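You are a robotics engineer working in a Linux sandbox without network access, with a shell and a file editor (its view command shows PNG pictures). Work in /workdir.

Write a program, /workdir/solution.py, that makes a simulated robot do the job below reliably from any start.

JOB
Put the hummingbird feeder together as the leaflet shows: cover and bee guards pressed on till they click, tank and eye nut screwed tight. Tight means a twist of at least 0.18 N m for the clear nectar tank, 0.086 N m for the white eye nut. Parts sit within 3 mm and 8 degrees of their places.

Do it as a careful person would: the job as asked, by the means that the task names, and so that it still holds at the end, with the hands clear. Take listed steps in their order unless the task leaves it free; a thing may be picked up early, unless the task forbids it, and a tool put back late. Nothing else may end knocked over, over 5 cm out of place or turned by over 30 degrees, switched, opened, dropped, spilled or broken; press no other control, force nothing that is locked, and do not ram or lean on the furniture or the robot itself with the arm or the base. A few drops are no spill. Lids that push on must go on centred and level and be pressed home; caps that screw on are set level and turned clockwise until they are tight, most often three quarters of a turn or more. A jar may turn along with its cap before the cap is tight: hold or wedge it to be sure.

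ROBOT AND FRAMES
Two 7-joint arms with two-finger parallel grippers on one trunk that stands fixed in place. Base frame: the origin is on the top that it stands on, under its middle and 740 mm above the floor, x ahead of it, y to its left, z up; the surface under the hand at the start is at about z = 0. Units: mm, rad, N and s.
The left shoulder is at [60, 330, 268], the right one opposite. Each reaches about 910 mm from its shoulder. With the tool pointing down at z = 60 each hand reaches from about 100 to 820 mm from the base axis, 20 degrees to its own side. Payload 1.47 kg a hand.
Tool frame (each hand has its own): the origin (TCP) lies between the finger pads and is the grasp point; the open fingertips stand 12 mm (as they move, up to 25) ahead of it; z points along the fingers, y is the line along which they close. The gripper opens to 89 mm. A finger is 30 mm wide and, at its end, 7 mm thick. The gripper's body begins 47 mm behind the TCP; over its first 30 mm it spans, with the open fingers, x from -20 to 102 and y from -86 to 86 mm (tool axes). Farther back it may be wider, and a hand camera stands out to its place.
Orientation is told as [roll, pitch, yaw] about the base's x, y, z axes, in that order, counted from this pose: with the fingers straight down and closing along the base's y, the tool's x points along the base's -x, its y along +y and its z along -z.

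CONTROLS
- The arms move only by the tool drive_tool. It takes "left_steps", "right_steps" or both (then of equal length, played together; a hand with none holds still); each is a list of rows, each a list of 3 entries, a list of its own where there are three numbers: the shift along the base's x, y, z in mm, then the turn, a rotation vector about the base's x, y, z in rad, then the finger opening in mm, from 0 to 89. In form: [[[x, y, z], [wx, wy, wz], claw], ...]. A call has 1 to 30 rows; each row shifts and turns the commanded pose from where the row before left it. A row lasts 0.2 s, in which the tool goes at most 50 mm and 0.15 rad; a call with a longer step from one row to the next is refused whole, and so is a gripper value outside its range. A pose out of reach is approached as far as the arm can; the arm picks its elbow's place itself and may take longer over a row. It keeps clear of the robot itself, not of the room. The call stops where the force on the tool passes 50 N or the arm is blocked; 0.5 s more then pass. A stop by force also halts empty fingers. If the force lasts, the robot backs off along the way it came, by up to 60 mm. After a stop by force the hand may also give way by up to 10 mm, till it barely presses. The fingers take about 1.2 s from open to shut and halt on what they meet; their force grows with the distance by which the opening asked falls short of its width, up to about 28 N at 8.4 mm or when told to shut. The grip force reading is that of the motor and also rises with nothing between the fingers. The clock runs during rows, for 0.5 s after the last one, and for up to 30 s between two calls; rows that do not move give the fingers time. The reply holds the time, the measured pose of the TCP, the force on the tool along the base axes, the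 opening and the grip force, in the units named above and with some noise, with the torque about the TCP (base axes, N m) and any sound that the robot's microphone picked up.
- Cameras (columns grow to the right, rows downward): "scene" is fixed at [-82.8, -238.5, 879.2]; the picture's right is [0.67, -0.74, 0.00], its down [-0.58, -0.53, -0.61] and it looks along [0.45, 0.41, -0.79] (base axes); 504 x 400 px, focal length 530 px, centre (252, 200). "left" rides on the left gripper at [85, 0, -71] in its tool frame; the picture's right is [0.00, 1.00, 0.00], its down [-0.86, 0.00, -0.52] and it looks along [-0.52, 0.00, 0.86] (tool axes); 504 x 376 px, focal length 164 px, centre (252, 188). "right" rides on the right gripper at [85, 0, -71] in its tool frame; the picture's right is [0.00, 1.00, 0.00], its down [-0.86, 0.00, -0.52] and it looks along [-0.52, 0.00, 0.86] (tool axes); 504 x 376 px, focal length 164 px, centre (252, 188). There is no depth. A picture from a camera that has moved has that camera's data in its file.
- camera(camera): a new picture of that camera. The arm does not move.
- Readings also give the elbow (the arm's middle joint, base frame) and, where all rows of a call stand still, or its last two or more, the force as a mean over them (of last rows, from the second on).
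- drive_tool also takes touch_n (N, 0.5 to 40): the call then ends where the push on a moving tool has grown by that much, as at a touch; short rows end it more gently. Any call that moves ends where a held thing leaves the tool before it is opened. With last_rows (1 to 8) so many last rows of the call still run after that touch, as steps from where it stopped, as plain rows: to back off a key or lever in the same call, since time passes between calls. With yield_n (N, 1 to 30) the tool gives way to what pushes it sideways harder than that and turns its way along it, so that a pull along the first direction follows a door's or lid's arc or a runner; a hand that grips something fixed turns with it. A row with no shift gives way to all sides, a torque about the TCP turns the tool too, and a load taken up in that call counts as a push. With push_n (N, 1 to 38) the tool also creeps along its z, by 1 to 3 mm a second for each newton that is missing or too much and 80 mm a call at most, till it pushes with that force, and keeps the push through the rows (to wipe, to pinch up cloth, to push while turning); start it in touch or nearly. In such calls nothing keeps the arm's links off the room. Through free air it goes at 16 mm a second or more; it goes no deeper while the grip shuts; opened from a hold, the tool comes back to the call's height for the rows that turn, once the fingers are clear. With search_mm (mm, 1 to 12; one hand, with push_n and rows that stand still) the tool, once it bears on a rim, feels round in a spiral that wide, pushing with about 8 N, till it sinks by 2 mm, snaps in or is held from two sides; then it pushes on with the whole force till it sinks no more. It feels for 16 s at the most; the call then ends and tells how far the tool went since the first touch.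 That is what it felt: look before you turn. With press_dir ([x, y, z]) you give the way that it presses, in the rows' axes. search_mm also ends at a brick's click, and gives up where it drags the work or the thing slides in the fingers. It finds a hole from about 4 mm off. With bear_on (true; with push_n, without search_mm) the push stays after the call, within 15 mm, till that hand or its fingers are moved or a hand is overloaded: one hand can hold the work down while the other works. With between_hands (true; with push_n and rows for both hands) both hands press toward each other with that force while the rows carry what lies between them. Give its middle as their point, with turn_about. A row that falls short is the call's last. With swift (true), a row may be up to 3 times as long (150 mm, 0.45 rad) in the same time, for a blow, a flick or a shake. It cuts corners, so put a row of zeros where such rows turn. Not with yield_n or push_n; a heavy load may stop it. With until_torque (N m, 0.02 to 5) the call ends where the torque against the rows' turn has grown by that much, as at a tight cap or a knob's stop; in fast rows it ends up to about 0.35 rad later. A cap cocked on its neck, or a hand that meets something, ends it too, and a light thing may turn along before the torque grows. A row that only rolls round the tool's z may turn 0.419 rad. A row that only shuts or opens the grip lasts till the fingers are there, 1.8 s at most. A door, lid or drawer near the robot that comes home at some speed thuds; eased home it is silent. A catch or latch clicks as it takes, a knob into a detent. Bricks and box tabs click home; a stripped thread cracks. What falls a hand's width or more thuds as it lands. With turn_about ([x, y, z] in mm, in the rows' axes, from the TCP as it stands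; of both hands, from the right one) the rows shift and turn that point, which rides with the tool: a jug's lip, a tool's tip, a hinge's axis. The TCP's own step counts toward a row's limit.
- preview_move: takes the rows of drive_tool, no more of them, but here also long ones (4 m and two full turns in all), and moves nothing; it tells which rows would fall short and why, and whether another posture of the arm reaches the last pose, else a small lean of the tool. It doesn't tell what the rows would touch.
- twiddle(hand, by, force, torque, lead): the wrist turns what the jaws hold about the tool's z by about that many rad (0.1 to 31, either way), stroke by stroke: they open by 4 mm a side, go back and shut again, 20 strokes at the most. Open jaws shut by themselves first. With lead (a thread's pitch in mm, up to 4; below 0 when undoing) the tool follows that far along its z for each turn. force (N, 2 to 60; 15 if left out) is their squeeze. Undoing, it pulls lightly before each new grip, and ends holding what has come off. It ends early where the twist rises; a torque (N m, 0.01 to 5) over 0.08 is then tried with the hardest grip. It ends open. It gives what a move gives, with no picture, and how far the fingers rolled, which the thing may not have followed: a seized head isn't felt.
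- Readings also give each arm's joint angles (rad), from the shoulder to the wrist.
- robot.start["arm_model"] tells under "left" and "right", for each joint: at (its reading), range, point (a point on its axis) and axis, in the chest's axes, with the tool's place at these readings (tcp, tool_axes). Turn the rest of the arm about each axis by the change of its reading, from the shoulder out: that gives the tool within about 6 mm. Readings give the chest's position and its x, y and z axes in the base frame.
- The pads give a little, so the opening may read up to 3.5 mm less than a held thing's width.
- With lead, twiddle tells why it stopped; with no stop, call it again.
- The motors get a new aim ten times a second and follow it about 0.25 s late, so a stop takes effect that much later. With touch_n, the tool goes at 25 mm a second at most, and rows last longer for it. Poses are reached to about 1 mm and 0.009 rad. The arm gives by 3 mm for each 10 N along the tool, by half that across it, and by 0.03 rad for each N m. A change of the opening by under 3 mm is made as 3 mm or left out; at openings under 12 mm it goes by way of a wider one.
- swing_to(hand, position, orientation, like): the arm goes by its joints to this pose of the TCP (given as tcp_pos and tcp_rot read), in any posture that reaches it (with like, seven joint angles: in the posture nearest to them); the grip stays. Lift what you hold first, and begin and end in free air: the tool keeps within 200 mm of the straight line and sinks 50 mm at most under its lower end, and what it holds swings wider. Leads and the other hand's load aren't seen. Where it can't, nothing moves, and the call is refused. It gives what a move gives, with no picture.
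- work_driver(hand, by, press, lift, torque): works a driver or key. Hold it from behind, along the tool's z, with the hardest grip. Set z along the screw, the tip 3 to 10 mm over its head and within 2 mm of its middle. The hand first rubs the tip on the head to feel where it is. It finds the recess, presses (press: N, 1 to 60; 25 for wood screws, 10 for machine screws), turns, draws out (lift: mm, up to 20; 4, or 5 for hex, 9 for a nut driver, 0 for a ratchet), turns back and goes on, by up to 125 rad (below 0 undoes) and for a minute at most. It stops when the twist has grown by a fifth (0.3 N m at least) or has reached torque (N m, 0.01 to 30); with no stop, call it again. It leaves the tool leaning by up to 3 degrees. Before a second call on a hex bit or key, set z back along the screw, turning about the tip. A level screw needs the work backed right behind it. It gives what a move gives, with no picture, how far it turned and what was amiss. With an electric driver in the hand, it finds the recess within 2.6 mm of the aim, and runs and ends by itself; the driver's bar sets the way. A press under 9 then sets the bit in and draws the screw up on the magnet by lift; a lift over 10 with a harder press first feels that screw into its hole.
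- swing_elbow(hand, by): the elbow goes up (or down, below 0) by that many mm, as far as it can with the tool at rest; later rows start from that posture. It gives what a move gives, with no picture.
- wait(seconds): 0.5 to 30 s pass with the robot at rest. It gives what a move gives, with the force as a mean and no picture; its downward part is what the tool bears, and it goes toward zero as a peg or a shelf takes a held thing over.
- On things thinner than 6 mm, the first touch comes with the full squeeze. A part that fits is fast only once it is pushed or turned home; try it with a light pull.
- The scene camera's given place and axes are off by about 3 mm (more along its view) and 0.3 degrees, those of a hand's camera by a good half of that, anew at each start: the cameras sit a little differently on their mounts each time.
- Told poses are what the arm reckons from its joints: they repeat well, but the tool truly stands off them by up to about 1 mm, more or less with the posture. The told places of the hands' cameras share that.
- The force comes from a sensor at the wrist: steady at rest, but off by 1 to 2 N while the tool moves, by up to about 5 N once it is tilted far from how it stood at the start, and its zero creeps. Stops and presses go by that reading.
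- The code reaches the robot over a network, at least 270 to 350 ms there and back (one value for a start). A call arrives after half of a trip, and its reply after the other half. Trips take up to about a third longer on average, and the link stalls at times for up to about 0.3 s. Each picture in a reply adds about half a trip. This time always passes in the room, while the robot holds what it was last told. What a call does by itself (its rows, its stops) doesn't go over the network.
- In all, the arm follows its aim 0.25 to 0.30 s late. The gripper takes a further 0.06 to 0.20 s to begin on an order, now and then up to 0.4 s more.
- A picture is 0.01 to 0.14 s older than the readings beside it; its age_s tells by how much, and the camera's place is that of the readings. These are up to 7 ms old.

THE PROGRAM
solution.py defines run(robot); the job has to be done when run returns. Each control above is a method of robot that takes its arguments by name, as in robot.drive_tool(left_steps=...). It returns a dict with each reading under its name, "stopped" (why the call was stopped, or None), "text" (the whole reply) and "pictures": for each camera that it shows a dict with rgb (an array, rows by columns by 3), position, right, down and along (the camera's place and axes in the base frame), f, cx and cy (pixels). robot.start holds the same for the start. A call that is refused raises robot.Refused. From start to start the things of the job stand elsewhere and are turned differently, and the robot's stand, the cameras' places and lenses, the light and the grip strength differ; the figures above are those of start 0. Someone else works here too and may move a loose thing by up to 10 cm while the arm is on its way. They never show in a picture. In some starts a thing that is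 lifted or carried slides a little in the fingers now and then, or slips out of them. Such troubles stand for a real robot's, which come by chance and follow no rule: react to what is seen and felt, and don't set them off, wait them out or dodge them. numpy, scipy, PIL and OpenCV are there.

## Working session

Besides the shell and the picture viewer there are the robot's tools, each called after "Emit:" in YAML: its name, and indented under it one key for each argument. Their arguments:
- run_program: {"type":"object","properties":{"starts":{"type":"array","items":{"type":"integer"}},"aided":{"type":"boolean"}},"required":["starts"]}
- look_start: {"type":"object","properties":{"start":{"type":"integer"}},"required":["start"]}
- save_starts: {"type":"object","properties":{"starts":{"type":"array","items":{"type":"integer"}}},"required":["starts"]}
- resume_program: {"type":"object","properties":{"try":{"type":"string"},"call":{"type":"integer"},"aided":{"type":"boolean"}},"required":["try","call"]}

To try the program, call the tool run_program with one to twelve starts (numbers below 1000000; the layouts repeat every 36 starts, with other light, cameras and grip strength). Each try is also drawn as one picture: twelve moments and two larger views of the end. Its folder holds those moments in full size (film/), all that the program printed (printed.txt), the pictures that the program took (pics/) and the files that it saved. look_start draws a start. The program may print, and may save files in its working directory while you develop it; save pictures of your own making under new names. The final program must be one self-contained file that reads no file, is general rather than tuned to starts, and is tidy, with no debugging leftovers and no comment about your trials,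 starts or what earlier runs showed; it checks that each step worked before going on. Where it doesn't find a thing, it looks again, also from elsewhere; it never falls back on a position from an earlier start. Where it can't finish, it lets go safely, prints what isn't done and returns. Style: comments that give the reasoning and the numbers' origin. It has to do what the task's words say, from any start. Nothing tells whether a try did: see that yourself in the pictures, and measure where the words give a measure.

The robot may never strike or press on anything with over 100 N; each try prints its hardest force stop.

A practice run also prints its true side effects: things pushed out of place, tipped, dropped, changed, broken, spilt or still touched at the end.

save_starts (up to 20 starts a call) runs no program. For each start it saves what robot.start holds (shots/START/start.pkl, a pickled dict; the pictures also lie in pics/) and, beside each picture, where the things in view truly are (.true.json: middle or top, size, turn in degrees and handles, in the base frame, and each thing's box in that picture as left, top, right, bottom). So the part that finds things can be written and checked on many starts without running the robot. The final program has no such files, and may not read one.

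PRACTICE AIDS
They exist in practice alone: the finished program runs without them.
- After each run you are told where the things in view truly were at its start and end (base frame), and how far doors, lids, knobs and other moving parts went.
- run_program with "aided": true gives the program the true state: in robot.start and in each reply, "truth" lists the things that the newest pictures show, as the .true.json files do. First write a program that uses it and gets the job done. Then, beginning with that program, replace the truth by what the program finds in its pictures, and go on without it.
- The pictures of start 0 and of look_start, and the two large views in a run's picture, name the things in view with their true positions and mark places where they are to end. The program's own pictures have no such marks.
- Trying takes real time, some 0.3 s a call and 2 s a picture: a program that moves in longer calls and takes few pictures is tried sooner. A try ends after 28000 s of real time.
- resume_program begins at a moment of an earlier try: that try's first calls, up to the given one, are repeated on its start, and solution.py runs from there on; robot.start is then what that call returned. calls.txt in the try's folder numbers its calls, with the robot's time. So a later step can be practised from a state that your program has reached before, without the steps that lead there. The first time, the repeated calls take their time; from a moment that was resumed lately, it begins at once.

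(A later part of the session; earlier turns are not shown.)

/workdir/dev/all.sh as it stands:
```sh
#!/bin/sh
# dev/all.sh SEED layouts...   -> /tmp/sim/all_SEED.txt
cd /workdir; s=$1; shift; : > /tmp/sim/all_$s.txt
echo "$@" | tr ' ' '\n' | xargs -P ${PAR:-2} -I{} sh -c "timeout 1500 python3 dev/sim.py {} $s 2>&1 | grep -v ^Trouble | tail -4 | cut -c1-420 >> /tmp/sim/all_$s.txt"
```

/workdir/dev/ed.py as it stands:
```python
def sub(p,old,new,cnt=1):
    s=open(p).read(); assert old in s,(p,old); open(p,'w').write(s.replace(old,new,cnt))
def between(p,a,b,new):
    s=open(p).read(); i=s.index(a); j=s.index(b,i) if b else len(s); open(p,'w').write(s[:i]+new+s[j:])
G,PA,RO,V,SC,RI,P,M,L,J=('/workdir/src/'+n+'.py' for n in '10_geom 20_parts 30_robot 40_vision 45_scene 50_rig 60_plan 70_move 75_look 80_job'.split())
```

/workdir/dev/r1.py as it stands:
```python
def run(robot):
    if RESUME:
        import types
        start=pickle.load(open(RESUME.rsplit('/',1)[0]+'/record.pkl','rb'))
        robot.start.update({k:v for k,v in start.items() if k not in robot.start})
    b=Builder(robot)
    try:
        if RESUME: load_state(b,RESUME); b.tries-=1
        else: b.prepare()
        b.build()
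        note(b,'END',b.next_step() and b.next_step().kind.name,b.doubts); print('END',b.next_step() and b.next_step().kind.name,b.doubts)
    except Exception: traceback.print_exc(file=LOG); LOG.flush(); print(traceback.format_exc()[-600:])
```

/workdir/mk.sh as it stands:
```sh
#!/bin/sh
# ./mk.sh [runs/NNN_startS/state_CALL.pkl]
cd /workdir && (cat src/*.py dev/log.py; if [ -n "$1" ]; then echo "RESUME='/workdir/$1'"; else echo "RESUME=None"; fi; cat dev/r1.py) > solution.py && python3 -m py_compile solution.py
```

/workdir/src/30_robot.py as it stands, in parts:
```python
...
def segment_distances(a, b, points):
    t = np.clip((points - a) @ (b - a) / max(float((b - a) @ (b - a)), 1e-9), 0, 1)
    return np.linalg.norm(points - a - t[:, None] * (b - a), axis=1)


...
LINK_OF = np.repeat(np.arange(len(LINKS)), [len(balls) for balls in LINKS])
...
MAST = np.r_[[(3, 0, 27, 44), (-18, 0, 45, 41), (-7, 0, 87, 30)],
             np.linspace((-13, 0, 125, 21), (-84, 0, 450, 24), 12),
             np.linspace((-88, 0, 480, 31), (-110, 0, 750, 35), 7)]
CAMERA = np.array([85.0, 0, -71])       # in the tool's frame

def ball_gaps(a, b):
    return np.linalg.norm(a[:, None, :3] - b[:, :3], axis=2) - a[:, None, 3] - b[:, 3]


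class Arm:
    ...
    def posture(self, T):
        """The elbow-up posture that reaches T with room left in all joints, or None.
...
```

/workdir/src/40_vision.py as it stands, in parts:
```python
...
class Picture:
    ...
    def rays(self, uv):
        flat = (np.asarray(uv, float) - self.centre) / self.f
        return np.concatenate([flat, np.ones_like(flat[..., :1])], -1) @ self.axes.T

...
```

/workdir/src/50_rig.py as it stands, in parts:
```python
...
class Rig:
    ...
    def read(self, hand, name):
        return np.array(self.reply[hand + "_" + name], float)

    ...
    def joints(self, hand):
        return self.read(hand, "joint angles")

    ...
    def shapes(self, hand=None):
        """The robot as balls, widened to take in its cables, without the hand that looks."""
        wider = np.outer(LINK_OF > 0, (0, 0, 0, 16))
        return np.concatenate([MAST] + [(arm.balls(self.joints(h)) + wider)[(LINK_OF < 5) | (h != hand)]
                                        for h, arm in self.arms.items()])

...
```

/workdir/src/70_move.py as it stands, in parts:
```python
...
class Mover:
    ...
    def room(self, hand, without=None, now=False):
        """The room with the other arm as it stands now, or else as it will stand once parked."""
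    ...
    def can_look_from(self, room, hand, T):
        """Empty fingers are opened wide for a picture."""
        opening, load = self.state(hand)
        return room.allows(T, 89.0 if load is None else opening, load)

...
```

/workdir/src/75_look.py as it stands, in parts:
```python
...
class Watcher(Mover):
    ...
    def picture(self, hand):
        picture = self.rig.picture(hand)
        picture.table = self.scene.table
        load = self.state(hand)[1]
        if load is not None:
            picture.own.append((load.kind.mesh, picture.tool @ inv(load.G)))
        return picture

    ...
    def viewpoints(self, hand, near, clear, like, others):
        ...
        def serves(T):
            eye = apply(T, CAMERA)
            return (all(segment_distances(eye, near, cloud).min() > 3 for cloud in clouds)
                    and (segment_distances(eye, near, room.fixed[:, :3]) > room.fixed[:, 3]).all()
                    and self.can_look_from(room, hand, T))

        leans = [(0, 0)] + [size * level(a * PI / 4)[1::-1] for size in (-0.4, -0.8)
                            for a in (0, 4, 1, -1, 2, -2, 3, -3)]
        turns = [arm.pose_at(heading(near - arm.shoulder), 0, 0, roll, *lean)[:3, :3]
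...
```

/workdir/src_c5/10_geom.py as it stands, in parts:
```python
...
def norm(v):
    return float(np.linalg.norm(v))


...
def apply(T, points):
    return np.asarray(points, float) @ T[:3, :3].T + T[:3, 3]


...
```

```bash
cd /workdir; for n in 6 15; do grep -B4 -A4 "get a view" /tmp/sim/${n}_0/notes.txt | cut -c1-200; echo; done; cat src/40_vision.py | sed -n 1,175p
```

```text
#217 12s touch flower [ 0.02 -0.01  0.  ]
#223 12s seated flower [0. 0. 0.] 0.00 1.00 1.00
#223 12s ===== flower try 1
#223 13s plan flower [ 137. -392.    0.] yaw 27.0 tilt 0.0 right Spot cost 3.02 w 32.4 lean 38>38 to [260.  20.   0.]
#259 14s TROUBLE the right hand can't get a view
#259 14s ===== flower try 2
#259 16s plan flower [ 137. -392.    0.] yaw 27.0 tilt 0.0 right Spot cost 3.02 w 32.4 lean 38>38 to [260.  20.   0.]
#296 17s TROUBLE the right hand can't get a view
#296 17s ===== flower try 3
#296 18s plan flower [ 137. -392.    0.] yaw 27.0 tilt 0.0 right Spot cost 3.02 w 32.4 lean 38>38 to [260.  20.   0.]
#334 19s inspect flower True [ 137. -392.    0.] yaw 27.0 tilt 0.0  19
#334 19s plan flower [ 137. -392.    0.] yaw 27.0 tilt 0.0 right Spot cost 3.02 w 32.4 lean 38>38 to [260.  20.   0.]

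#503 32s touch rain hat [0. 0. 0.]
#510 32s seated rain hat [0. 0. 0.] 0.00 1.00 1.00
#510 32s ===== ant moat try 1
#510 39s plan ant moat [135. 406.   0.] yaw 58.0 tilt 0.0 left Spot cost 1.62 w 46.0 lean 30>30 to [400. 320.   0.]
#548 40s TROUBLE the left hand can't get a view
#548 40s ===== ant moat try 2
#548 46s plan ant moat [135. 406.   0.] yaw 58.0 tilt 0.0 left Spot cost 1.42 w 46.0 lean 30>30 to [400. 320.   0.]
#584 47s TROUBLE the left hand can't get a view
#584 47s ===== ant moat try 3
#584 54s plan ant moat [135. 406.   0.] yaw 58.0 tilt 0.0 left Spot cost 1.42 w 46.0 lean 30>30 to [400. 320.   0.]
#621 55s TROUBLE the left hand can't get a view
#621 55s ===== ant moat try 4
#621 62s plan ant moat [135. 406.   0.] yaw 58.0 tilt 0.0 left Spot cost 1.42 w 46.0 lean 30>30 to [400. 320.   0.]
#659 63s inspect ant moat True [135. 406.   0.] yaw 58.0 tilt 0.0  19
#659 64s plan ant moat [135. 406.   0.] yaw 58.0 tilt 0.0 left Spot cost 1.42 w 46.0 lean 30>30 to [400. 320.   0.]



# ======================================================================================
# Seeing. Things are found by their colour and outline and then measured by fitting their
# model's edges to the pictures.
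# ======================================================================================

# For each colour, a mix of red, green and blue that is high on it and low on all else nearby.
CONTRAST = {"red": (1, -1, 0), "green": (-1, 1, 0), "yellow": (0, 1, -1), "white": (0, 0, 1),
            "wood": (1.5, 0, -0.5), "paper": (1, 0, -1)}
GRID = 4        # px: what hides the table is worked out on a grid this coarse
SQUARE = np.ones((2, 2), np.uint8)


def ramp(x, zero_at, one_at):
    return np.clip((x - zero_at) / (one_at - zero_at), 0, 1)


def sample(image, uv, mode=cv2.INTER_LINEAR):
    """The image at the pixel positions uv (rows, columns, 2); 0 outside it."""
    uv = np.clip(uv, -1e4, 1e4).astype(np.float32)
    return cv2.remap(image, uv[..., 0], uv[..., 1], mode)


class Table:
    """The table's top: a rectangle with corners low and high in the level frame X."""

    def __init__(self, X, low, high):
        self.X, self.low, self.high = X, low, high

    def inside(self, points):
        """How far the points lie inside its edge."""
        xy = apply(inv(self.X), points)[..., :2]
        return np.minimum(xy - self.low, self.high - xy).min(-1)


class Picture:
    """A picture with the place of its camera. mount: the error of a hand camera's seat (shift
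    and turn, tool axes), shared by all its pictures so that a calibration reaches them all."""

    def __init__(self, shot, robot_shapes, tool=None, opening=89.0, mount=None):
        self.rgb = np.asarray(shot["rgb"], np.float32)
        self.size = np.array(self.rgb.shape[1::-1])
        self.f, self.centre = shot["f"], np.array([shot["cx"], shot["cy"]]) - 0.5
        axes = np.array([shot["right"], shot["down"], shot["along"]], float).T
        self.told = pose(shot["position"], Rotation.from_matrix(axes).as_matrix())
        self.tool, self.mount, self.robot_shapes = tool, mount, robot_shapes
        self.own = []       # the hand in front of its own camera
        if tool is not None:
            boxes = np.r_[finger_boxes(opening), HAND_BOXES[:3]]
            self.own = [(Mesh([box(*b) for b in boxes]), tool)]
        self.table, self.cache = None, {}
        self.place()

    def place(self):
        self.eye, self.axes = self.told[:3, 3], self.told[:3, :3]
        if self.tool is not None:
            R = self.tool[:3, :3]
            self.eye, self.axes = self.eye + R @ self.mount[:3], rot(R @ self.mount[3:]) @ self.axes

    def in_hand(self):
        """The same picture with the tool's frame for the base frame."""
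        twin, back = copy.copy(self), inv(self.tool)
        twin.eye, twin.axes = apply(back, self.eye), back[:3, :3] @ self.axes
        twin.own = [(self.own[0][0], np.eye(4))]
        return twin

    def project(self, points):
        q = (points - self.eye) @ self.axes
        return q[..., :2] / np.maximum(q[..., 2:], 1e-3) * self.f + self.centre

    def rays(self, uv):
        flat = (np.asarray(uv, float) - self.centre) / self.f
        return np.concatenate([flat, np.ones_like(flat[..., :1])], -1) @ self.axes.T

    def on_plane(self, uv, z):
        rays = self.rays(uv)
        return self.eye + rays * (z - self.eye[2]) / np.minimum(rays[..., 2:], -1e-6)

    def contains(self, uv, border=3):
        return ((uv > border) & (uv < self.size - 1 - border)).all(-1)

    def depth(self, mesh, X, rays):
        return mesh.depth(apply(inv(X), self.eye), rays @ X[:3, :3])

    def kept(self, key, make):
        if key not in self.cache:
            self.cache[key] = make()
        return self.cache[key]

    def contrast(self, colour):
        mix = CONTRAST.get(colour, (1 / 3, 1 / 3, 1 / 3))
        return self.kept(("contrast", colour), lambda: self.rgb @ np.array(mix, np.float32))

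    def open_view(self, leaflet=None):
        """1 where the picture looks down past the robot (and the leaflet), else 0."""
        def make():
            u, v = np.meshgrid(*(np.arange(GRID / 2, n, GRID) for n in self.size))
            rays = self.rays(np.stack([u, v], -1)).reshape(-1, 3)
            rays /= np.linalg.norm(rays, axis=1)[:, None]
            hidden = rays[:, 2] > -0.2
            for mesh, X in self.own + ([] if leaflet is None else [(LEAFLET.mesh, leaflet)]):
                hidden |= np.isfinite(self.depth(mesh, X, rays))
            for *centre, radius in self.robot_shapes:
                ball = centre - self.eye
                if norm(ball) > radius + 15:
                    hidden |= rays @ ball > math.sqrt(ball @ ball - radius ** 2)
            hidden = cv2.dilate(hidden.reshape(u.shape).astype(np.uint8), np.ones((3, 3), np.uint8))
            return 1 - cv2.resize(hidden, tuple(map(int, self.size)),
                                  interpolation=cv2.INTER_NEAREST).astype(np.float32)
        return self.kept(("open", None if leaflet is None else leaflet.tobytes()), make)

    def tones(self):
        """log(red / green), log(green / blue) and log(blue), each less that of the grey table,
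        which takes out the camera's exposure and colour cast. The last is scaled up where the
        picture is so bright that white can't rise as far over the table as it usually does."""
        def make():
            rgb = cv2.GaussianBlur(self.rgb, (0, 0), 0.6) + 6
            some = rgb[::3, ::3]
            grey = ((some.min(2) > 0.75 * some.max(2)) & (some.max(2) < 215)
                    & (self.open_view()[::3, ::3] > 0))
            if self.table is not None:      # other tables stand near by, and some are greyish too
                uv = np.stack(np.meshgrid(*(np.arange(0, n, 3) for n in self.size)), -1)
                ours = grey & (self.table.inside(self.on_plane(uv, 0)) > 0)
                grey = ours if ours.sum() > 200 else grey
            table = np.median(some[grey], 0) if grey.sum() > 200 else np.full(3, 100, np.float32)
            r, g, b = cv2.split(np.log(rgb / table))
            return r - g, g - b, b * max(1.0, 0.55 / math.log(261 / table[2]))
        return self.kept("tones", make)

    def share(self, colour):
        """How far each pixel has that colour, 0 to 1. The bounds lie between the tones measured
        on the things: white (0, 0.05, 0.8), wood (0.1, 0.26, 0.4), yellow (0.2, 1.0, -0.8), green
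        (-0.55, 0.45, -0.6), red (over 1, about 0) and the table (0, 0, -0.3 to 0.2)."""
        def make():
            a, b, light = self.tones()
            if colour == "red":
                return ramp(a, 0.5, 0.85) * ramp(b, 0.65, 0.45)
            if colour == "green":
                return ramp(a, -0.12, -0.26) * ramp(b, 0.0, 0.12)
            if colour == "yellow":
                return ramp(b, 0.4, 0.65) * ramp(a, 0.6, 0.45) * ramp(a, -0.12, 0.0)
            if colour == "white":
                return ramp(light, 0.22, 0.45) * ramp(np.abs(a), 0.25, 0.15) * ramp(a + b, 0.25, 0.16)
            if colour == "wood":        # in a bright picture its top is burnt out to white
                return np.maximum(ramp(self.rgb[..., 1], 235, 250), ramp(a + b, 0.14, 0.24)
                                  * ramp(a, 0.6, 0.45) * ramp(a, -0.1, -0.04) * ramp(b, 0.7, 0.5))
            if colour == "paper":
                return (ramp(a + b, 0.1, 0.18) * ramp(a, 0.5, 0.35) * ramp(a, 0.0, 0.04)
                        * ramp(b, 0.45, 0.35))
            return ramp(np.abs(a), 0.16, 0.1) * ramp(np.abs(b), 0.18, 0.12) * ramp(light, 0.5, 0.35)
        return self.kept(("share", colour), make)

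    def silhouette(self, things, grow):
        """1 where the things' outlines, grown by so many px, cover the picture."""
        mask = np.zeros(self.rgb.shape[:2], np.uint8)
        for thing in things:
            for solid in thing.kind.solids:
                points = apply(thing.X, solid.reshape(-1, 3))
                if ((points - self.eye) @ self.axes[:, 2]).min() > 5:
                    uv = np.clip(self.project(points), -3000, 3000).round().astype(np.int32)
                    cv2.fillConvexPoly(mask, cv2.convexHull(uv), 1)
        return cv2.dilate(mask, np.ones((2 * grow + 1,) * 2, np.uint8)).astype(np.float32)


def model_edges(kind, X, picture, hiders, creases):
    """Points on the edges that the picture should show: places, pixels, outward normals in the
    picture, and which of them lie on the thing's outline."""
    mesh = kind.mesh
    front = (mesh.normals * (mesh.quads[:, 0] - apply(inv(X), picture.eye))).sum(1) < 0
    first, second = front[mesh.sides].T
    chosen = np.nonzero((first != second) | (first & second & mesh.sharp & creases))[0]
    ends = apply(X, mesh.ends[chosen])
    uv = picture.project(ends)
    seen = picture.contains(uv, -200).all(1)
```

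```bash
cd /workdir; python3 - <<'E'
exec(open('dev/ed.py').read())
sub(V,"""                if norm(ball) > radius + 15:
                    hidden |= rays @ ball > math.sqrt(ball @ ball - radius ** 2)
""","""                if norm(ball) > radius + 15:
                    along, touch = rays @ ball, math.sqrt(ball @ ball - radius ** 2)
                    meets = along - np.sqrt(np.maximum(along ** 2 - touch ** 2, 0))
                    hidden |= (along > touch) & (self.eye[2] + meets * rays[:, 2] > 0)
""")
sub(L,"""            eye = apply(T, CAMERA)
            return (all(segment_distances(eye, near, cloud).min() > 3 for cloud in clouds)
                    and (segment_distances(eye, near, room.fixed[:, :3]) > room.fixed[:, 3]).all()
                    and self.can_look_from(room, hand, T))
""","""            eye = apply(T, CAMERA)
            if not (all(segment_distances(eye, near, cloud).min() > 3 for cloud in clouds)
                    and self.can_look_from(room, hand, T)):
                return False
            balls = np.r_[room.fixed, with_cables(arm.balls(arm.posture(T)))[LINK_OF < 4]]
            return (segment_distances(eye, near, balls[:, :3]) > balls[:, 3] + 5).all()
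""")
sub(RI,"""        wider = np.outer(LINK_OF > 0, (0, 0, 0, 16))
        return np.concatenate([MAST] + [(arm.balls(self.joints(h)) + wider)[(LINK_OF < 5) | (h != hand)]
""","""        return np.concatenate([MAST] + [with_cables(arm.balls(self.joints(h)))[(LINK_OF < 5) | (h != hand)]
""")
sub(RI,'''"""The robot as balls, widened to take in its cables, without the hand that looks."""''','''"""The robot as balls, without the hand that looks."""''')
sub(RO,"""def ball_gaps(a, b):""",'''def with_cables(balls):
    """An arm's balls, widened to take in all that shows of it in a picture."""
    return balls + np.outer(LINK_OF > 0, (0, 0, 0, 16))


def ball_gaps(a, b):''')
E
time dev/all.sh 0 6 12 17 15; cat /tmp/sim/all_0.txt | cut -c1-400
```

```text
6 0 DONE 653 calls 51s aside 2 | [] []
12 0 DONE 656 calls 78s aside 2 | ['swing 447'] []
17 0 DONE 614 calls 46s aside 2 | [] []
15 0 DONE 632 calls 45s aside 2 | ['swing 443'] []
real	2m4.317s
user	3m40.741s
sys	0m1.163s
```

```bash
cd /workdir; ./mk.sh; wc -l solution.py; pgrep -af mem | head -3; free -m
```

```text
2774 solution.py
               total        used        free      shared  buff/cache   available
Mem:            3984         379        3481          13         358        3604
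Swap:              0           0           0
```

Emit:
run_program:
  starts: [6,12,14,17,15,18,20,33]

```text
start 6: the program ran to its end; ended at 1542 s after 905 calls; force stops 0; side effects: none; picture: runs/033_start6/film.png
truly, at the start (base frame, mm): feeder basin middle [344.0, -151.0, 12.0], turned -99.0 degrees; green perch middle [370.0, -316.0, 8.0], turned 95.0 degrees; white feeder flower middle [346.0, -481.0, 6.0], turned 179.0 degrees; green perch middle [480.0, -267.0, 8.0], turned -110.0 degrees; white feeder flower middle [195.0, -82.0, 6.0], turned -70.0 degrees; green perch middle [209.0, -97.0, 8.0], turned 25.0 degrees; white feeder flower middle [137.0, -392.0, 6.0], turned 27.0 degrees; green perch middle [512.0, -383.0, 8.0], turned 42.0 degrees; white feeder flower middle [417.0, -498.0, 6.0], turned -150.0 degrees; red rain hat middle [522.0, 87.0, 15.0], turned -69.0 degrees; green ant moat middle [366.0, 207.0, 11.0], turned 89.0 degrees; feeder cover middle [306.0, 60.0, 16.0], turned -86.0 degrees; yellow bee guard middle [307.0, -267.0, 8.0], turned 122.0 degrees; yellow bee guard middle [217.0, -178.0, 8.0], turned -83.0 degrees; yellow bee guard middle [379.0, -261.0, 8.0], turned 1.0 degrees; yellow bee guard middle [584.0, -520.0, 8.0], turned 124.0 degrees
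truly, at the end (base frame, mm): feeder basin middle [345.0, -153.0, 12.0], turned -113.0 degrees; green perch middle [393.0, -230.0, 29.0], turned -58.0 degrees; white feeder flower middle [368.0, -192.0, 34.0], turned 159.0 degrees; green perch middle [298.0, -77.0, 29.0], turned 122.0 degrees; white feeder flower middle [306.0, -178.0, 34.0], turned -149.0 degrees; green perch middle [421.0, -105.0, 29.0], turned 37.0 degrees; white feeder flower middle [384.0, -128.0, 34.0], turned 104.0 degrees; green perch middle [269.0, -201.0, 29.0], turned -148.0 degrees; white feeder flower middle [320.0, -115.0, 34.0], turned -167.0 degrees; red rain hat middle [346.0, -153.0, 151.0], turned -100.0 degrees; green ant moat middle [174.0, 61.0, 11.0], turned 84.0 degrees; feeder cover middle [345.0, -153.0, 32.0], turned -148.0 degrees; yellow bee guard middle [384.0, -130.0, 48.0], turned 144.0 degrees; yellow bee guard middle [370.0, -193.0, 47.0], turned -80.0 degrees; yellow bee guard middle [306.0, -177.0, 47.0], turned 4.0 degrees; yellow bee guard middle [321.0, -114.0, 47.0], turned 104.0 degrees
END ant moat []

start 12: the program ran to its end; ended at 1649 s after 935 calls; force stops 0; side effects: none; picture: runs/033_start12/film.png
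truly, at the start (base frame, mm): feeder basin middle [452.0, -209.0, 12.0], turned 80.0 degrees; green perch middle [475.0, -408.0, 8.0], turned 9.0 degrees; white feeder flower middle [300.0, -729.0, 6.0], turned -88.0 degrees; green perch middle [337.0, -553.0, 8.0], turned -111.0 degrees; white feeder flower middle [231.0, -731.0, 6.0], turned -10.0 degrees; green perch middle [460.0, -654.0, 8.0], turned -159.0 degrees; white feeder flower middle [313.0, -344.0, 6.0], turned -157.0 degrees; green perch middle [324.0, -266.0, 8.0], turned 141.0 degrees; white feeder flower middle [382.0, -393.0, 6.0], turned 126.0 degrees; red rain hat middle [484.0, -24.0, 15.0], turned -70.0 degrees; green ant moat middle [358.0, -36.0, 11.0], turned 145.0 degrees; feeder cover middle [196.0, -88.0, 16.0], turned -36.0 degrees; yellow bee guard middle [302.0, -673.0, 8.0], turned -164.0 degrees; yellow bee guard middle [487.0, -579.0, 8.0], turned -50.0 degrees; yellow bee guard middle [157.0, -307.0, 8.0], turned -17.0 degrees; yellow bee guard middle [101.0, -415.0, 8.0], turned -130.0 degrees
truly, at the end (base frame, mm): feeder basin middle [444.0, -208.0, 12.0], turned 32.0 degrees; green perch middle [439.0, -118.0, 29.0], turned 93.0 degrees; white feeder flower middle [491.0, -206.0, 34.0], turned 5.0 degrees; green perch middle [448.0, -298.0, 29.0], turned -87.0 degrees; green perch middle [354.0, -213.0, 29.0], turned -177.0 degrees; white feeder flower middle [396.0, -211.0, 34.0], turned -180.0 degrees; green perch middle [534.0, -204.0, 29.0], turned 3.0 degrees; white feeder flower middle [447.0, -253.0, 34.0], turned 56.0 degrees; red rain hat middle [444.0, -208.0, 151.0], turned -98.0 degrees; green ant moat middle [444.0, -208.0, 177.0], turned 97.0 degrees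; feeder cover middle [444.0, -208.0, 32.0], turned -177.0 degrees; yellow bee guard middle [441.0, -163.0, 47.0], turned 175.0 degrees; yellow bee guard middle [398.0, -211.0, 47.0], turned -35.0 degrees; yellow bee guard middle [490.0, -206.0, 47.0], turned -34.0 degrees; yellow bee guard middle [446.0, -254.0, 47.0], turned -129.0 degrees; clear nectar tank middle [444.0, -208.0, 114.0], turned -136.0 degrees
END None []

start 14: the program ran to its end; ended at 1437 s after 850 calls; force stops 0; side effects: none; picture: runs/033_start14/film.png
truly, at the start (base frame, mm): feeder basin middle [444.0, -225.0, 12.0], turned 56.0 degrees; green perch middle [568.0, -345.0, 8.0], turned -61.0 degrees; white feeder flower middle [707.0, -288.0, 6.0], turned 125.0 degrees; green perch middle [777.0, -456.0, 8.0], turned 16.0 degrees; white feeder flower middle [591.0, -213.0, 6.0], turned 127.0 degrees; green perch middle [639.0, -391.0, 8.0], turned 31.0 degrees; white feeder flower middle [660.0, -472.0, 6.0], turned -89.0 degrees; green perch middle [322.0, -376.0, 8.0], turned -151.0 degrees; white feeder flower middle [405.0, -514.0, 6.0], turned 41.0 degrees; red rain hat middle [360.0, 13.0, 15.0], turned -122.0 degrees; green ant moat middle [120.0, 136.0, 11.0], turned 38.0 degrees; feeder cover middle [138.0, -103.0, 16.0], turned 111.0 degrees; yellow bee guard middle [828.0, -416.0, 8.0], turned 99.0 degrees; yellow bee guard middle [535.0, -389.0, 8.0], turned -151.0 degrees; yellow bee guard middle [530.0, -102.0, 8.0], turned 172.0 degrees; yellow bee guard middle [481.0, -612.0, 8.0], turned 6.0 degrees
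truly, at the end (base frame, mm): feeder basin middle [422.0, -232.0, 12.0], turned 25.0 degrees; green perch middle [511.0, -242.0, 29.0], turned -6.0 degrees; white feeder flower middle [466.0, -237.0, 34.0], turned 141.0 degrees; green perch middle [431.0, -143.0, 29.0], turned 84.0 degrees; white feeder flower middle [375.0, -226.0, 34.0], turned 101.0 degrees; green perch middle [412.0, -322.0, 29.0], turned -96.0 degrees; white feeder flower middle [426.0, -188.0, 34.0], turned -133.0 degrees; green perch middle [332.0, -222.0, 29.0], turned 174.0 degrees; white feeder flower middle [418.0, -278.0, 34.0], turned -24.0 degrees; red rain hat middle [421.0, -232.0, 151.0], turned -164.0 degrees; green ant moat middle [422.0, -232.0, 177.0], turned -39.0 degrees; feeder cover middle [422.0, -232.0, 32.0], turned -6.0 degrees; yellow bee guard middle [376.0, -227.0, 47.0], turned -178.0 degrees; yellow bee guard middle [467.0, -237.0, 47.0], turned 140.0 degrees; yellow bee guard middle [417.0, -278.0, 47.0], turned -39.0 degrees; clear nectar tank middle [422.0, -232.0, 114.0], turned -75.0 degrees
END None []

start 17: the program ran to its end; ended at 4922 s after 2467 calls; force stops 2, the hardest at 52 N; side effects: feeder block was pushed out of place; picture: runs/033_start17/film.png
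truly, at the start (base frame, mm): feeder basin middle [385.0, -65.0, 12.0], turned -100.0 degrees; green perch middle [387.0, -421.0, 8.0], turned 51.0 degrees; white feeder flower middle [469.0, -347.0, 6.0], turned 101.0 degrees; green perch middle [380.0, -536.0, 8.0], turned -166.0 degrees; white feeder flower middle [505.0, -582.0, 6.0], turned 171.0 degrees; green perch middle [408.0, -200.0, 8.0], turned -179.0 degrees; white feeder flower middle [513.0, -171.0, 6.0], turned 11.0 degrees; green perch middle [229.0, -540.0, 10.0], turned 58.0 degrees; white feeder flower middle [532.0, -515.0, 6.0], turned 115.0 degrees; red rain hat middle [607.0, 31.0, 15.0], turned 51.0 degrees; green ant moat middle [321.0, 145.0, 11.0], turned -118.0 degrees; feeder cover middle [190.0, -18.0, 16.0], turned -107.0 degrees; yellow bee guard middle [457.0, -479.0, 8.0], turned -72.0 degrees; yellow bee guard middle [530.0, -368.0, 8.0], turned -90.0 degrees; yellow bee guard middle [149.0, -379.0, 8.0], turned -133.0 degrees; yellow bee guard middle [515.0, -334.0, 8.0], turned -160.0 degrees
truly, at the end (base frame, mm): feeder basin middle [362.0, -56.0, 12.0], turned -161.0 degrees; green perch middle [328.0, 204.0, 12.0], turned -39.0 degrees; white feeder flower middle [222.0, 290.0, 18.0], turned 52.0 degrees; green perch middle [314.0, 331.0, 12.0], turned 51.0 degrees; white feeder flower middle [228.0, 225.0, 18.0], turned 88.0 degrees; green perch middle [187.0, 316.0, 12.0], turned 141.0 degrees; white feeder flower middle [295.0, 232.0, 18.0], turned 34.0 degrees; green perch middle [201.0, 190.0, 12.0], turned -129.0 degrees; white feeder flower middle [285.0, 297.0, 18.0], turned -178.0 degrees; red rain hat middle [257.0, 261.0, 135.0], turned -70.0 degrees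; green ant moat middle [257.0, 260.0, 161.0], turned 139.0 degrees; feeder cover middle [257.0, 260.0, 16.0], turned -129.0 degrees; yellow bee guard middle [286.0, 296.0, 31.0], turned -23.0 degrees; yellow bee guard middle [293.0, 232.0, 31.0], turned -74.0 degrees; yellow bee guard middle [229.0, 224.0, 31.0], turned 135.0 degrees; yellow bee guard middle [222.0, 289.0, 31.0], turned -149.0 degrees
END eye nut []

start 15: the program ran to its end; ended at 1769 s after 941 calls; force stops 0; side effects: none; picture: runs/033_start15/film.png
truly, at the start (base frame, mm): feeder basin middle [388.0, 42.0, 12.0], turned -99.0 degrees; green perch middle [375.0, -271.0, 8.0], turned 111.0 degrees; white feeder flower middle [273.0, 151.0, 6.0], turned -127.0 degrees; green perch middle [403.0, -97.0, 8.0], turned -78.0 degrees; white feeder flower middle [510.0, -120.0, 6.0], turned 5.0 degrees; green perch middle [519.0, 6.0, 8.0], turned 52.0 degrees; white feeder flower middle [219.0, 77.0, 6.0], turned 159.0 degrees; green perch middle [551.0, -216.0, 8.0], turned 2.0 degrees; white feeder flower middle [329.0, -97.0, 6.0], turned 142.0 degrees; red rain hat middle [469.0, 205.0, 15.0], turned 177.0 degrees; green ant moat middle [135.0, 406.0, 11.0], turned 58.0 degrees; feeder cover middle [295.0, 313.0, 16.0], turned -94.0 degrees; yellow bee guard middle [161.0, -99.0, 8.0], turned 70.0 degrees; yellow bee guard middle [565.0, -168.0, 8.0], turned -49.0 degrees; yellow bee guard middle [438.0, -242.0, 8.0], turned 23.0 degrees; yellow bee guard middle [464.0, -199.0, 8.0], turned -90.0 degrees
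truly, at the end (base frame, mm): feeder basin middle [392.0, 40.0, 12.0], turned -142.0 degrees; green perch middle [304.0, 58.0, 29.0], turned 168.0 degrees; white feeder flower middle [346.0, 49.0, 34.0], turned 171.0 degrees; green perch middle [374.0, -48.0, 29.0], turned -102.0 degrees; white feeder flower middle [403.0, 85.0, 34.0], turned 5.0 degrees; green perch middle [411.0, 128.0, 29.0], turned 78.0 degrees; white feeder flower middle [382.0, -5.0, 34.0], turned -174.0 degrees; green perch middle [481.0, 21.0, 29.0], turned -12.0 degrees; white feeder flower middle [436.0, 31.0, 34.0], turned 134.0 degrees; red rain hat middle [393.0, 40.0, 151.0], turned 133.0 degrees; green ant moat middle [393.0, 40.0, 177.0], turned -47.0 degrees; feeder cover middle [392.0, 40.0, 32.0], turned 168.0 degrees; yellow bee guard middle [347.0, 49.0, 47.0], turned -64.0 degrees; yellow bee guard middle [402.0, 85.0, 47.0], turned 85.0 degrees; yellow bee guard middle [437.0, 30.0, 47.0], turned -110.0 degrees; clear nectar tank middle [392.0, 40.0, 114.0], turned 61.0 degrees
END None []

start 18: the program ran to its end; ended at 1610 s after 872 calls; force stops 0; side effects: none; picture: runs/033_start18/film.png
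truly, at the start (base frame, mm): feeder basin middle [374.0, 131.0, 12.0], turned 3.0 degrees; green perch middle [243.0, 102.0, 8.0], turned 160.0 degrees; white feeder flower middle [518.0, 184.0, 6.0], turned 125.0 degrees; green perch middle [513.0, 68.0, 8.0], turned -132.0 degrees; white feeder flower middle [459.0, 12.0, 6.0], turned -171.0 degrees; green perch middle [153.0, -82.0, 20.0], turned 10.0 degrees; white feeder flower middle [534.0, -122.0, 6.0], turned 66.0 degrees; green perch middle [466.0, -57.0, 8.0], turned 29.0 degrees; white feeder flower middle [127.0, -105.0, 6.0], turned 122.0 degrees; red rain hat middle [477.0, 385.0, 15.0], turned -94.0 degrees; green ant moat middle [468.0, 639.0, 11.0], turned 146.0 degrees; feeder cover middle [265.0, 333.0, 16.0], turned -159.0 degrees; yellow bee guard middle [526.0, 241.0, 8.0], turned -109.0 degrees; yellow bee guard middle [415.0, -219.0, 8.0], turned 168.0 degrees; yellow bee guard middle [375.0, -167.0, 8.0], turned -169.0 degrees; yellow bee guard middle [299.0, 2.0, 8.0], turned -180.0 degrees
truly, at the end (base frame, mm): green perch middle [387.0, 30.0, 29.0], turned -83.0 degrees; white feeder flower middle [329.0, 112.0, 34.0], turned -98.0 degrees; green perch middle [363.0, 208.0, 29.0], turned 97.0 degrees; white feeder flower middle [370.0, 165.0, 34.0], turned 29.0 degrees; green perch middle [464.0, 130.0, 29.0], turned 7.0 degrees; green perch middle [286.0, 108.0, 29.0], turned -173.0 degrees; red rain hat middle [375.0, 119.0, 151.0], turned 94.0 degrees; green ant moat middle [375.0, 119.0, 177.0], turned -52.0 degrees; feeder cover middle [375.0, 119.0, 32.0], turned 7.0 degrees; yellow bee guard middle [329.0, 113.0, 47.0], turned 53.0 degrees; white eye nut middle [375.0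, 119.0, 209.0], turned 178.0 degrees; drying block middle [440.0, 525.0, 11.0], turned -90.0 degrees
END None []

start 20: the program ran to its end; ended at 1581 s after 901 calls; force stops 0; side effects: none; picture: runs/033_start20/film.png
truly, at the start (base frame, mm): feeder basin middle [252.0, 176.0, 12.0], turned 91.0 degrees; green perch middle [69.0, 180.0, 8.0], turned 128.0 degrees; white feeder flower middle [309.0, -2.0, 6.0], turned -60.0 degrees; green perch middle [369.0, -306.0, 8.0], turned -168.0 degrees; white feeder flower middle [445.0, -143.0, 6.0], turned 163.0 degrees; green perch middle [349.0, -75.0, 8.0], turned -150.0 degrees; white feeder flower middle [192.0, 71.0, 6.0], turned 167.0 degrees; green perch middle [411.0, 3.0, 8.0], turned -50.0 degrees; white feeder flower middle [100.0, -100.0, 6.0], turned 90.0 degrees; red rain hat middle [580.0, 403.0, 15.0], turned -94.0 degrees; green ant moat middle [344.0, 609.0, 11.0], turned -140.0 degrees; feeder cover middle [353.0, 378.0, 16.0], turned -83.0 degrees; yellow bee guard middle [397.0, 76.0, 8.0], turned -88.0 degrees; yellow bee guard middle [486.0, 69.0, 8.0], turned 56.0 degrees; yellow bee guard middle [358.0, -169.0, 8.0], turned 45.0 degrees; yellow bee guard middle [367.0, 113.0, 8.0], turned -78.0 degrees
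truly, at the end (base frame, mm): feeder basin middle [259.0, 143.0, 12.0], turned 64.0 degrees; green perch middle [343.0, 111.0, 29.0], turned -21.0 degrees; white feeder flower middle [302.0, 126.0, 34.0], turned -89.0 degrees; green perch middle [175.0, 176.0, 29.0], turned 159.0 degrees; white feeder flower middle [216.0, 161.0, 34.0], turned 85.0 degrees; green perch middle [227.0, 59.0, 29.0], turned -111.0 degrees; white feeder flower middle [241.0, 101.0, 34.0], turned 177.0 degrees; green perch middle [291.0, 227.0, 29.0], turned 69.0 degrees; red rain hat middle [259.0, 143.0, 151.0], turned -128.0 degrees; green ant moat middle [259.0, 144.0, 177.0], turned 128.0 degrees; feeder cover middle [259.0, 143.0, 32.0], turned -21.0 degrees; white eye nut middle [259.0, 143.0, 209.0], turned 138.0 degrees; drying block middle [440.0, 525.0, 11.0], turned -90.0 degrees
END None []

start 33: the program ran to its end; ended at 1850 s after 1039 calls; force stops 1, the hardest at 50 N; side effects: none; picture: runs/033_start33/film.png
truly, at the start (base frame, mm): feeder basin middle [351.0, -62.0, 12.0], turned 2.0 degrees; green perch middle [450.0, -298.0, 8.0], turned 20.0 degrees; white feeder flower middle [525.0, -187.0, 6.0], turned 143.0 degrees; green perch middle [183.0, -488.0, 8.0], turned -79.0 degrees; white feeder flower middle [503.0, -288.0, 6.0], turned -171.0 degrees; green perch middle [454.0, -229.0, 8.0], turned -70.0 degrees; white feeder flower middle [382.0, -188.0, 6.0], turned 126.0 degrees; green perch middle [347.0, -335.0, 8.0], turned -129.0 degrees; white feeder flower middle [453.0, -375.0, 6.0], turned 1.0 degrees; red rain hat middle [411.0, 157.0, 15.0], turned 95.0 degrees; green ant moat middle [172.0, 245.0, 11.0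], turned 71.0 degrees; feeder cover middle [163.0, 100.0, 16.0], turned -95.0 degrees; yellow bee guard middle [504.0, -19.0, 8.0], turned 167.0 degrees; yellow bee guard middle [262.0, -91.0, 8.0], turned -179.0 degrees; yellow bee guard middle [367.0, -395.0, 8.0], turned -12.0 degrees; yellow bee guard middle [291.0, -530.0, 8.0], turned -80.0 degrees
truly, at the end (base frame, mm): feeder basin middle [347.0, -85.0, 12.0], turned -36.0 degrees; green perch middle [392.0, -162.0, 29.0], turned -60.0 degrees; white feeder flower middle [306.0, -108.0, 34.0], turned -154.0 degrees; green perch middle [301.0, -7.0, 29.0], turned 120.0 degrees; white feeder flower middle [369.0, -123.0, 34.0], turned 155.0 degrees; green perch middle [425.0, -39.0, 29.0], turned 30.0 degrees; white feeder flower middle [323.0, -44.0, 34.0], turned 122.0 degrees; green perch middle [269.0, -130.0, 29.0], turned -150.0 degrees; red rain hat middle [347.0, -84.0, 151.0], turned 1.0 degrees; green ant moat middle [347.0, -84.0, 177.0], turned 4.0 degrees; feeder cover middle [347.0, -85.0, 32.0], turned -150.0 degrees; clear nectar tank middle [347.0, -85.0, 114.0], turned -25.0 degrees; white eye nut middle [347.0, -85.0, 209.0], turned 6.0 degrees
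END None []
```

```bash
cd /workdir; python3 dev/s.py 033 | cut -c1-700; cat dev/s.py | head -30
```

```text
033_start12 S[] cov@44 per@94 srch per@133 per@162 per@197 flo@227 flo@252 flo@283 flo@314 gua@343 gua2@393 gua@434 gua@461 gua2@514 gua@547 tan@583 tan2@626 tan3@651 hat@720 moa@749 nut@783 nut2@811 END None [] @935 1735s
033_start14 S[] cov@37 per@83 per@114 per@144 per@178 flo@206 flo@237 flo@263 flo@292 gua@320 gua@361 gua@407 gua@438 tan@467 tan2@494 tan3@523 hat@591 moa@622 nut@651 nut2@678 nut3@705 END None [] @850 1648s
033_start15 S[] cov@45 !the grip on the cover failed! cov2@77 per@135 per@163 per@195 per@229 flo@259 srch flo@290 srch flo@324 flo@354 gua@382 gua@412 gua@452 srch gua@492 srch tan@541 SLIP tan2@589 !there is no way to take the tank! tan3@594 hat@666 moa@700 moa2@743 srch nut@775 nut2@816 END None [] @941 2119s
033_start17 S[] cov@44 per@104 per@137 !the perch has slipped out! per2@160 per3@185 per4@216 per@251 per@285 per2@315 flo@349 flo@379 flo@405 srch flo@438 srch gua@465 gua@496 gua@526 gua@573 gua2@611 srch tan@657 tan2@703 hat@775 moa@811 nut@843 nut2@872 nut3@903 !the eye nut has come off its thread! nut4@1018 S[] S[eye nut] S[eye nut] S[eye nut] !no eye nut is to be found! nut5@1222 S[eye nut] S[eye nut] S[eye nut] !no eye nut is to be found! nut6@1362 S[eye nut] S[eye nut] S[eye nut] !no eye nut is to be found! nut7@1491 S[eye nut] S[eye nut] S[eye nut] !no eye nut is to be found! nut8@1625 S[] !the right hand did not arrive (stopped in row 30 (ri! !the left hand did not arrive (out of r
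033_start18 S[] cov@51 per@100 per@152 per@181 per@211 per2@236 per3@260 flo@292 flo@317 flo@346 flo@375 gua@409 srch gua@446 gua@477 srch gua@506 tan@545 tan2@575 !there is no way to take the tank! tan3@580 hat@646 moa@679 srch nut@708 nut2@732 END None [] @872 1925s
033_start20 S[] cov@46 per@98 per2@134 per@165 per@199 per@227 flo@256 flo@280 flo@306 flo@336 gua@366 gua@409 srch gua@455 srch gua@492 srch tan@527 tan2@559 hat@619 hat2@643 moa@677 moa2@705 nut@740 nut2@776 END None [] @901 1901s
033_start33 S[] cov@45 per@99 per@135 per@170 per@201 !the perch has slipped out! per2@223 per3@248 flo@299 flo@328 srch flo@363 flo@397 gua@424 gua@450 gua@482 gua@526 !the bee guard has slipped out! gua2@546 gua3@577 tan@615 SLIP tan2@656 srch !the tank has slipped out! tan3@694 S[] !the tank has slipped out! tan4@762 hat@819 moa@852 srch nut@889 nut2@915 END None [] @1039 2065s
033_start6 S[] cov@44 per@92 per@129 per@159 per@194 flo@227 flo@255 flo2@288 flo@317 flo@346 gua@373 srch gua@402 gua@435 gua@481 tan@514 tan2@559 SLIP tan3@589 !the tank has slipped out! tan4@612 tan5@653 SLIP tan6@685 hat@739 SLIP moa@772 !the ant moat has slipped out! moa2@798 S[] !there is no way to take the ant moat! moa3@848 !there is no way to take the ant moat! moa4@854 !there is no way to take the ant moat! moa5@860 !there is no way to take the ant moat! moa6@874 !there is no way to take the ant moat! moa7@879 !there is no way to take the ant moat! moa8@884 !there is no way to take the ant moat! moa9@889 !there is no way to take the ant moat! moa10@895 !there is no way to take the 
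# summary of runs: python3 dev/s.py 028 029 ...
import sys,glob,re
for a in sys.argv[1:]:
  for d in sorted(glob.glob(f'/workdir/runs/{a}*')):
    try: L=open(d+'/notes.txt').read().split('\n')
    except Exception: continue
    out=[]
    for l in L:
        m=re.match(r'#(\d+) (\d+)s (.*)',l)
        if not m: continue
        n,t,w=m.groups()
        if w.startswith('====='): p=w.split(); out.append(f"{p[-3][:3]}{p[-1] if p[-1]!='1' else ''}@{n}")
        elif w.startswith('TROUBLE'): out.append('!'+w[8:60]+'!')
        elif w.startswith('SLIP'): out.append('SLIP')
        elif w.startswith('after search'): out.append('srch')
        elif w.startswith('survey'): out.append('S'+w[7:w.index(']')+1].replace("'",''))
        elif w.startswith('END'): out.append(f'{w} @{n} {t}s')
    print(d.split('/')[-1],' '.join(out))
```

```bash
cd /workdir; sed -n '/===== ant moat try 1$/,$p' runs/033_start6/notes.txt | cut -c1-190 | head -70
```

```text
#772 1184s ===== ant moat try 1
#772 1184s plan ant moat [366.  206.6   0.2] yaw -1.6 tilt 0.5 left Seat cost 0.04 w 46.0 lean 0>0 to [ 346. -153.  166.]
#777 1190s inspect ant moat True [366.1 206.9   0.1] yaw -1.6 tilt 0.4 (0.91, 0.95, 2) 19
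#777 1190s plan ant moat [366.1 206.9   0.1] yaw -1.6 tilt 0.4 left Seat cost 0.04 w 46.0 lean 0>0 to [ 346. -153.  166.]
#790 1205s TROUBLE the ant moat has slipped out
#798 1226s ===== ant moat try 2
#838 1271s survey [] blo0:0.71 bar0:0.78 nut1:0.65 per0:0.00 per0:0.00 per0:0.00 per0:0.00 flo0:0.00 flo0:0.00 flo0:0.00 flo0:0.00 gua0:0.00 gua0:0.00 gua0:0.00 gua0:0.00 tan0:0.00 hat0:0.00
#838 1271s plan ant moat [172.3  61.3   0.3] yaw 3.2 tilt 0.9 right Seat cost 0.04 w 46.0 lean 1>0 to [ 346. -153.  166.]
#843 1279s inspect ant moat True [172.7  61.   22.1] yaw -0.6 tilt 179.1 (0.92, 0.85, 2) 20
#843 1279s plan ant moat [172.7  61.   22.1] yaw -0.6 tilt 179.1 None
#848 1286s plan ant moat [172.5  61.1  22.1] yaw -1.2 tilt 179.5 None
#848 1286s TROUBLE there is no way to take the ant moat
#848 1286s ===== ant moat try 3
#848 1286s plan ant moat [172.5  61.1  22.1] yaw -1.2 tilt 179.5 None
#854 1294s plan ant moat [172.4  61.2  22.1] yaw 1.6 tilt 179.4 None
#854 1294s TROUBLE there is no way to take the ant moat
#854 1294s ===== ant moat try 4
#854 1295s plan ant moat [172.4  61.2  22.1] yaw 1.6 tilt 179.4 None
#860 1305s plan ant moat [172.1  61.3  22.1] yaw 0.4 tilt 179.3 None
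#860 1305s TROUBLE there is no way to take the ant moat
#860 1305s ===== ant moat try 5
#860 1306s plan ant moat [172.1  61.3  22.1] yaw 0.4 tilt 179.3 None
#874 1326s plan ant moat [172.4  61.2  22.2] yaw 2.0 tilt 178.5 None
#874 1326s TROUBLE there is no way to take the ant moat
#874 1326s ===== ant moat try 6
#874 1326s plan ant moat [172.4  61.2  22.2] yaw 2.0 tilt 178.5 None
#879 1333s plan ant moat [172.5  61.1  22.1] yaw -2.2 tilt 179.5 None
#879 1333s TROUBLE there is no way to take the ant moat
#879 1333s ===== ant moat try 7
#879 1333s plan ant moat [172.5  61.1  22.1] yaw -2.2 tilt 179.5 None
#884 1339s plan ant moat [172.5  60.9  22.1] yaw -1.3 tilt 179.2 None
#884 1339s TROUBLE there is no way to take the ant moat
#884 1339s ===== ant moat try 8
#884 1339s plan ant moat [172.5  60.9  22.1] yaw -1.3 tilt 179.2 None
#889 1346s plan ant moat [172.2  61.4  22. ] yaw -6.0 tilt 179.8 None
#889 1346s TROUBLE there is no way to take the ant moat
#889 1346s ===== ant moat try 9
#889 1346s plan ant moat [172.2  61.4  22. ] yaw -6.0 tilt 179.8 None
#895 1355s plan ant moat [172.4  61.3  22.1] yaw -6.0 tilt 179.3 None
#895 1355s TROUBLE there is no way to take the ant moat
#895 1355s ===== ant moat try 10
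#895 1355s plan ant moat [172.4  61.3  22.1] yaw -6.0 tilt 179.3 None
#903 1367s plan ant moat [172.5  61.1  22.2] yaw -5.6 tilt 178.7 None
#903 1367s TROUBLE there is no way to take the ant moat
#905 1371s END ant moat []
```

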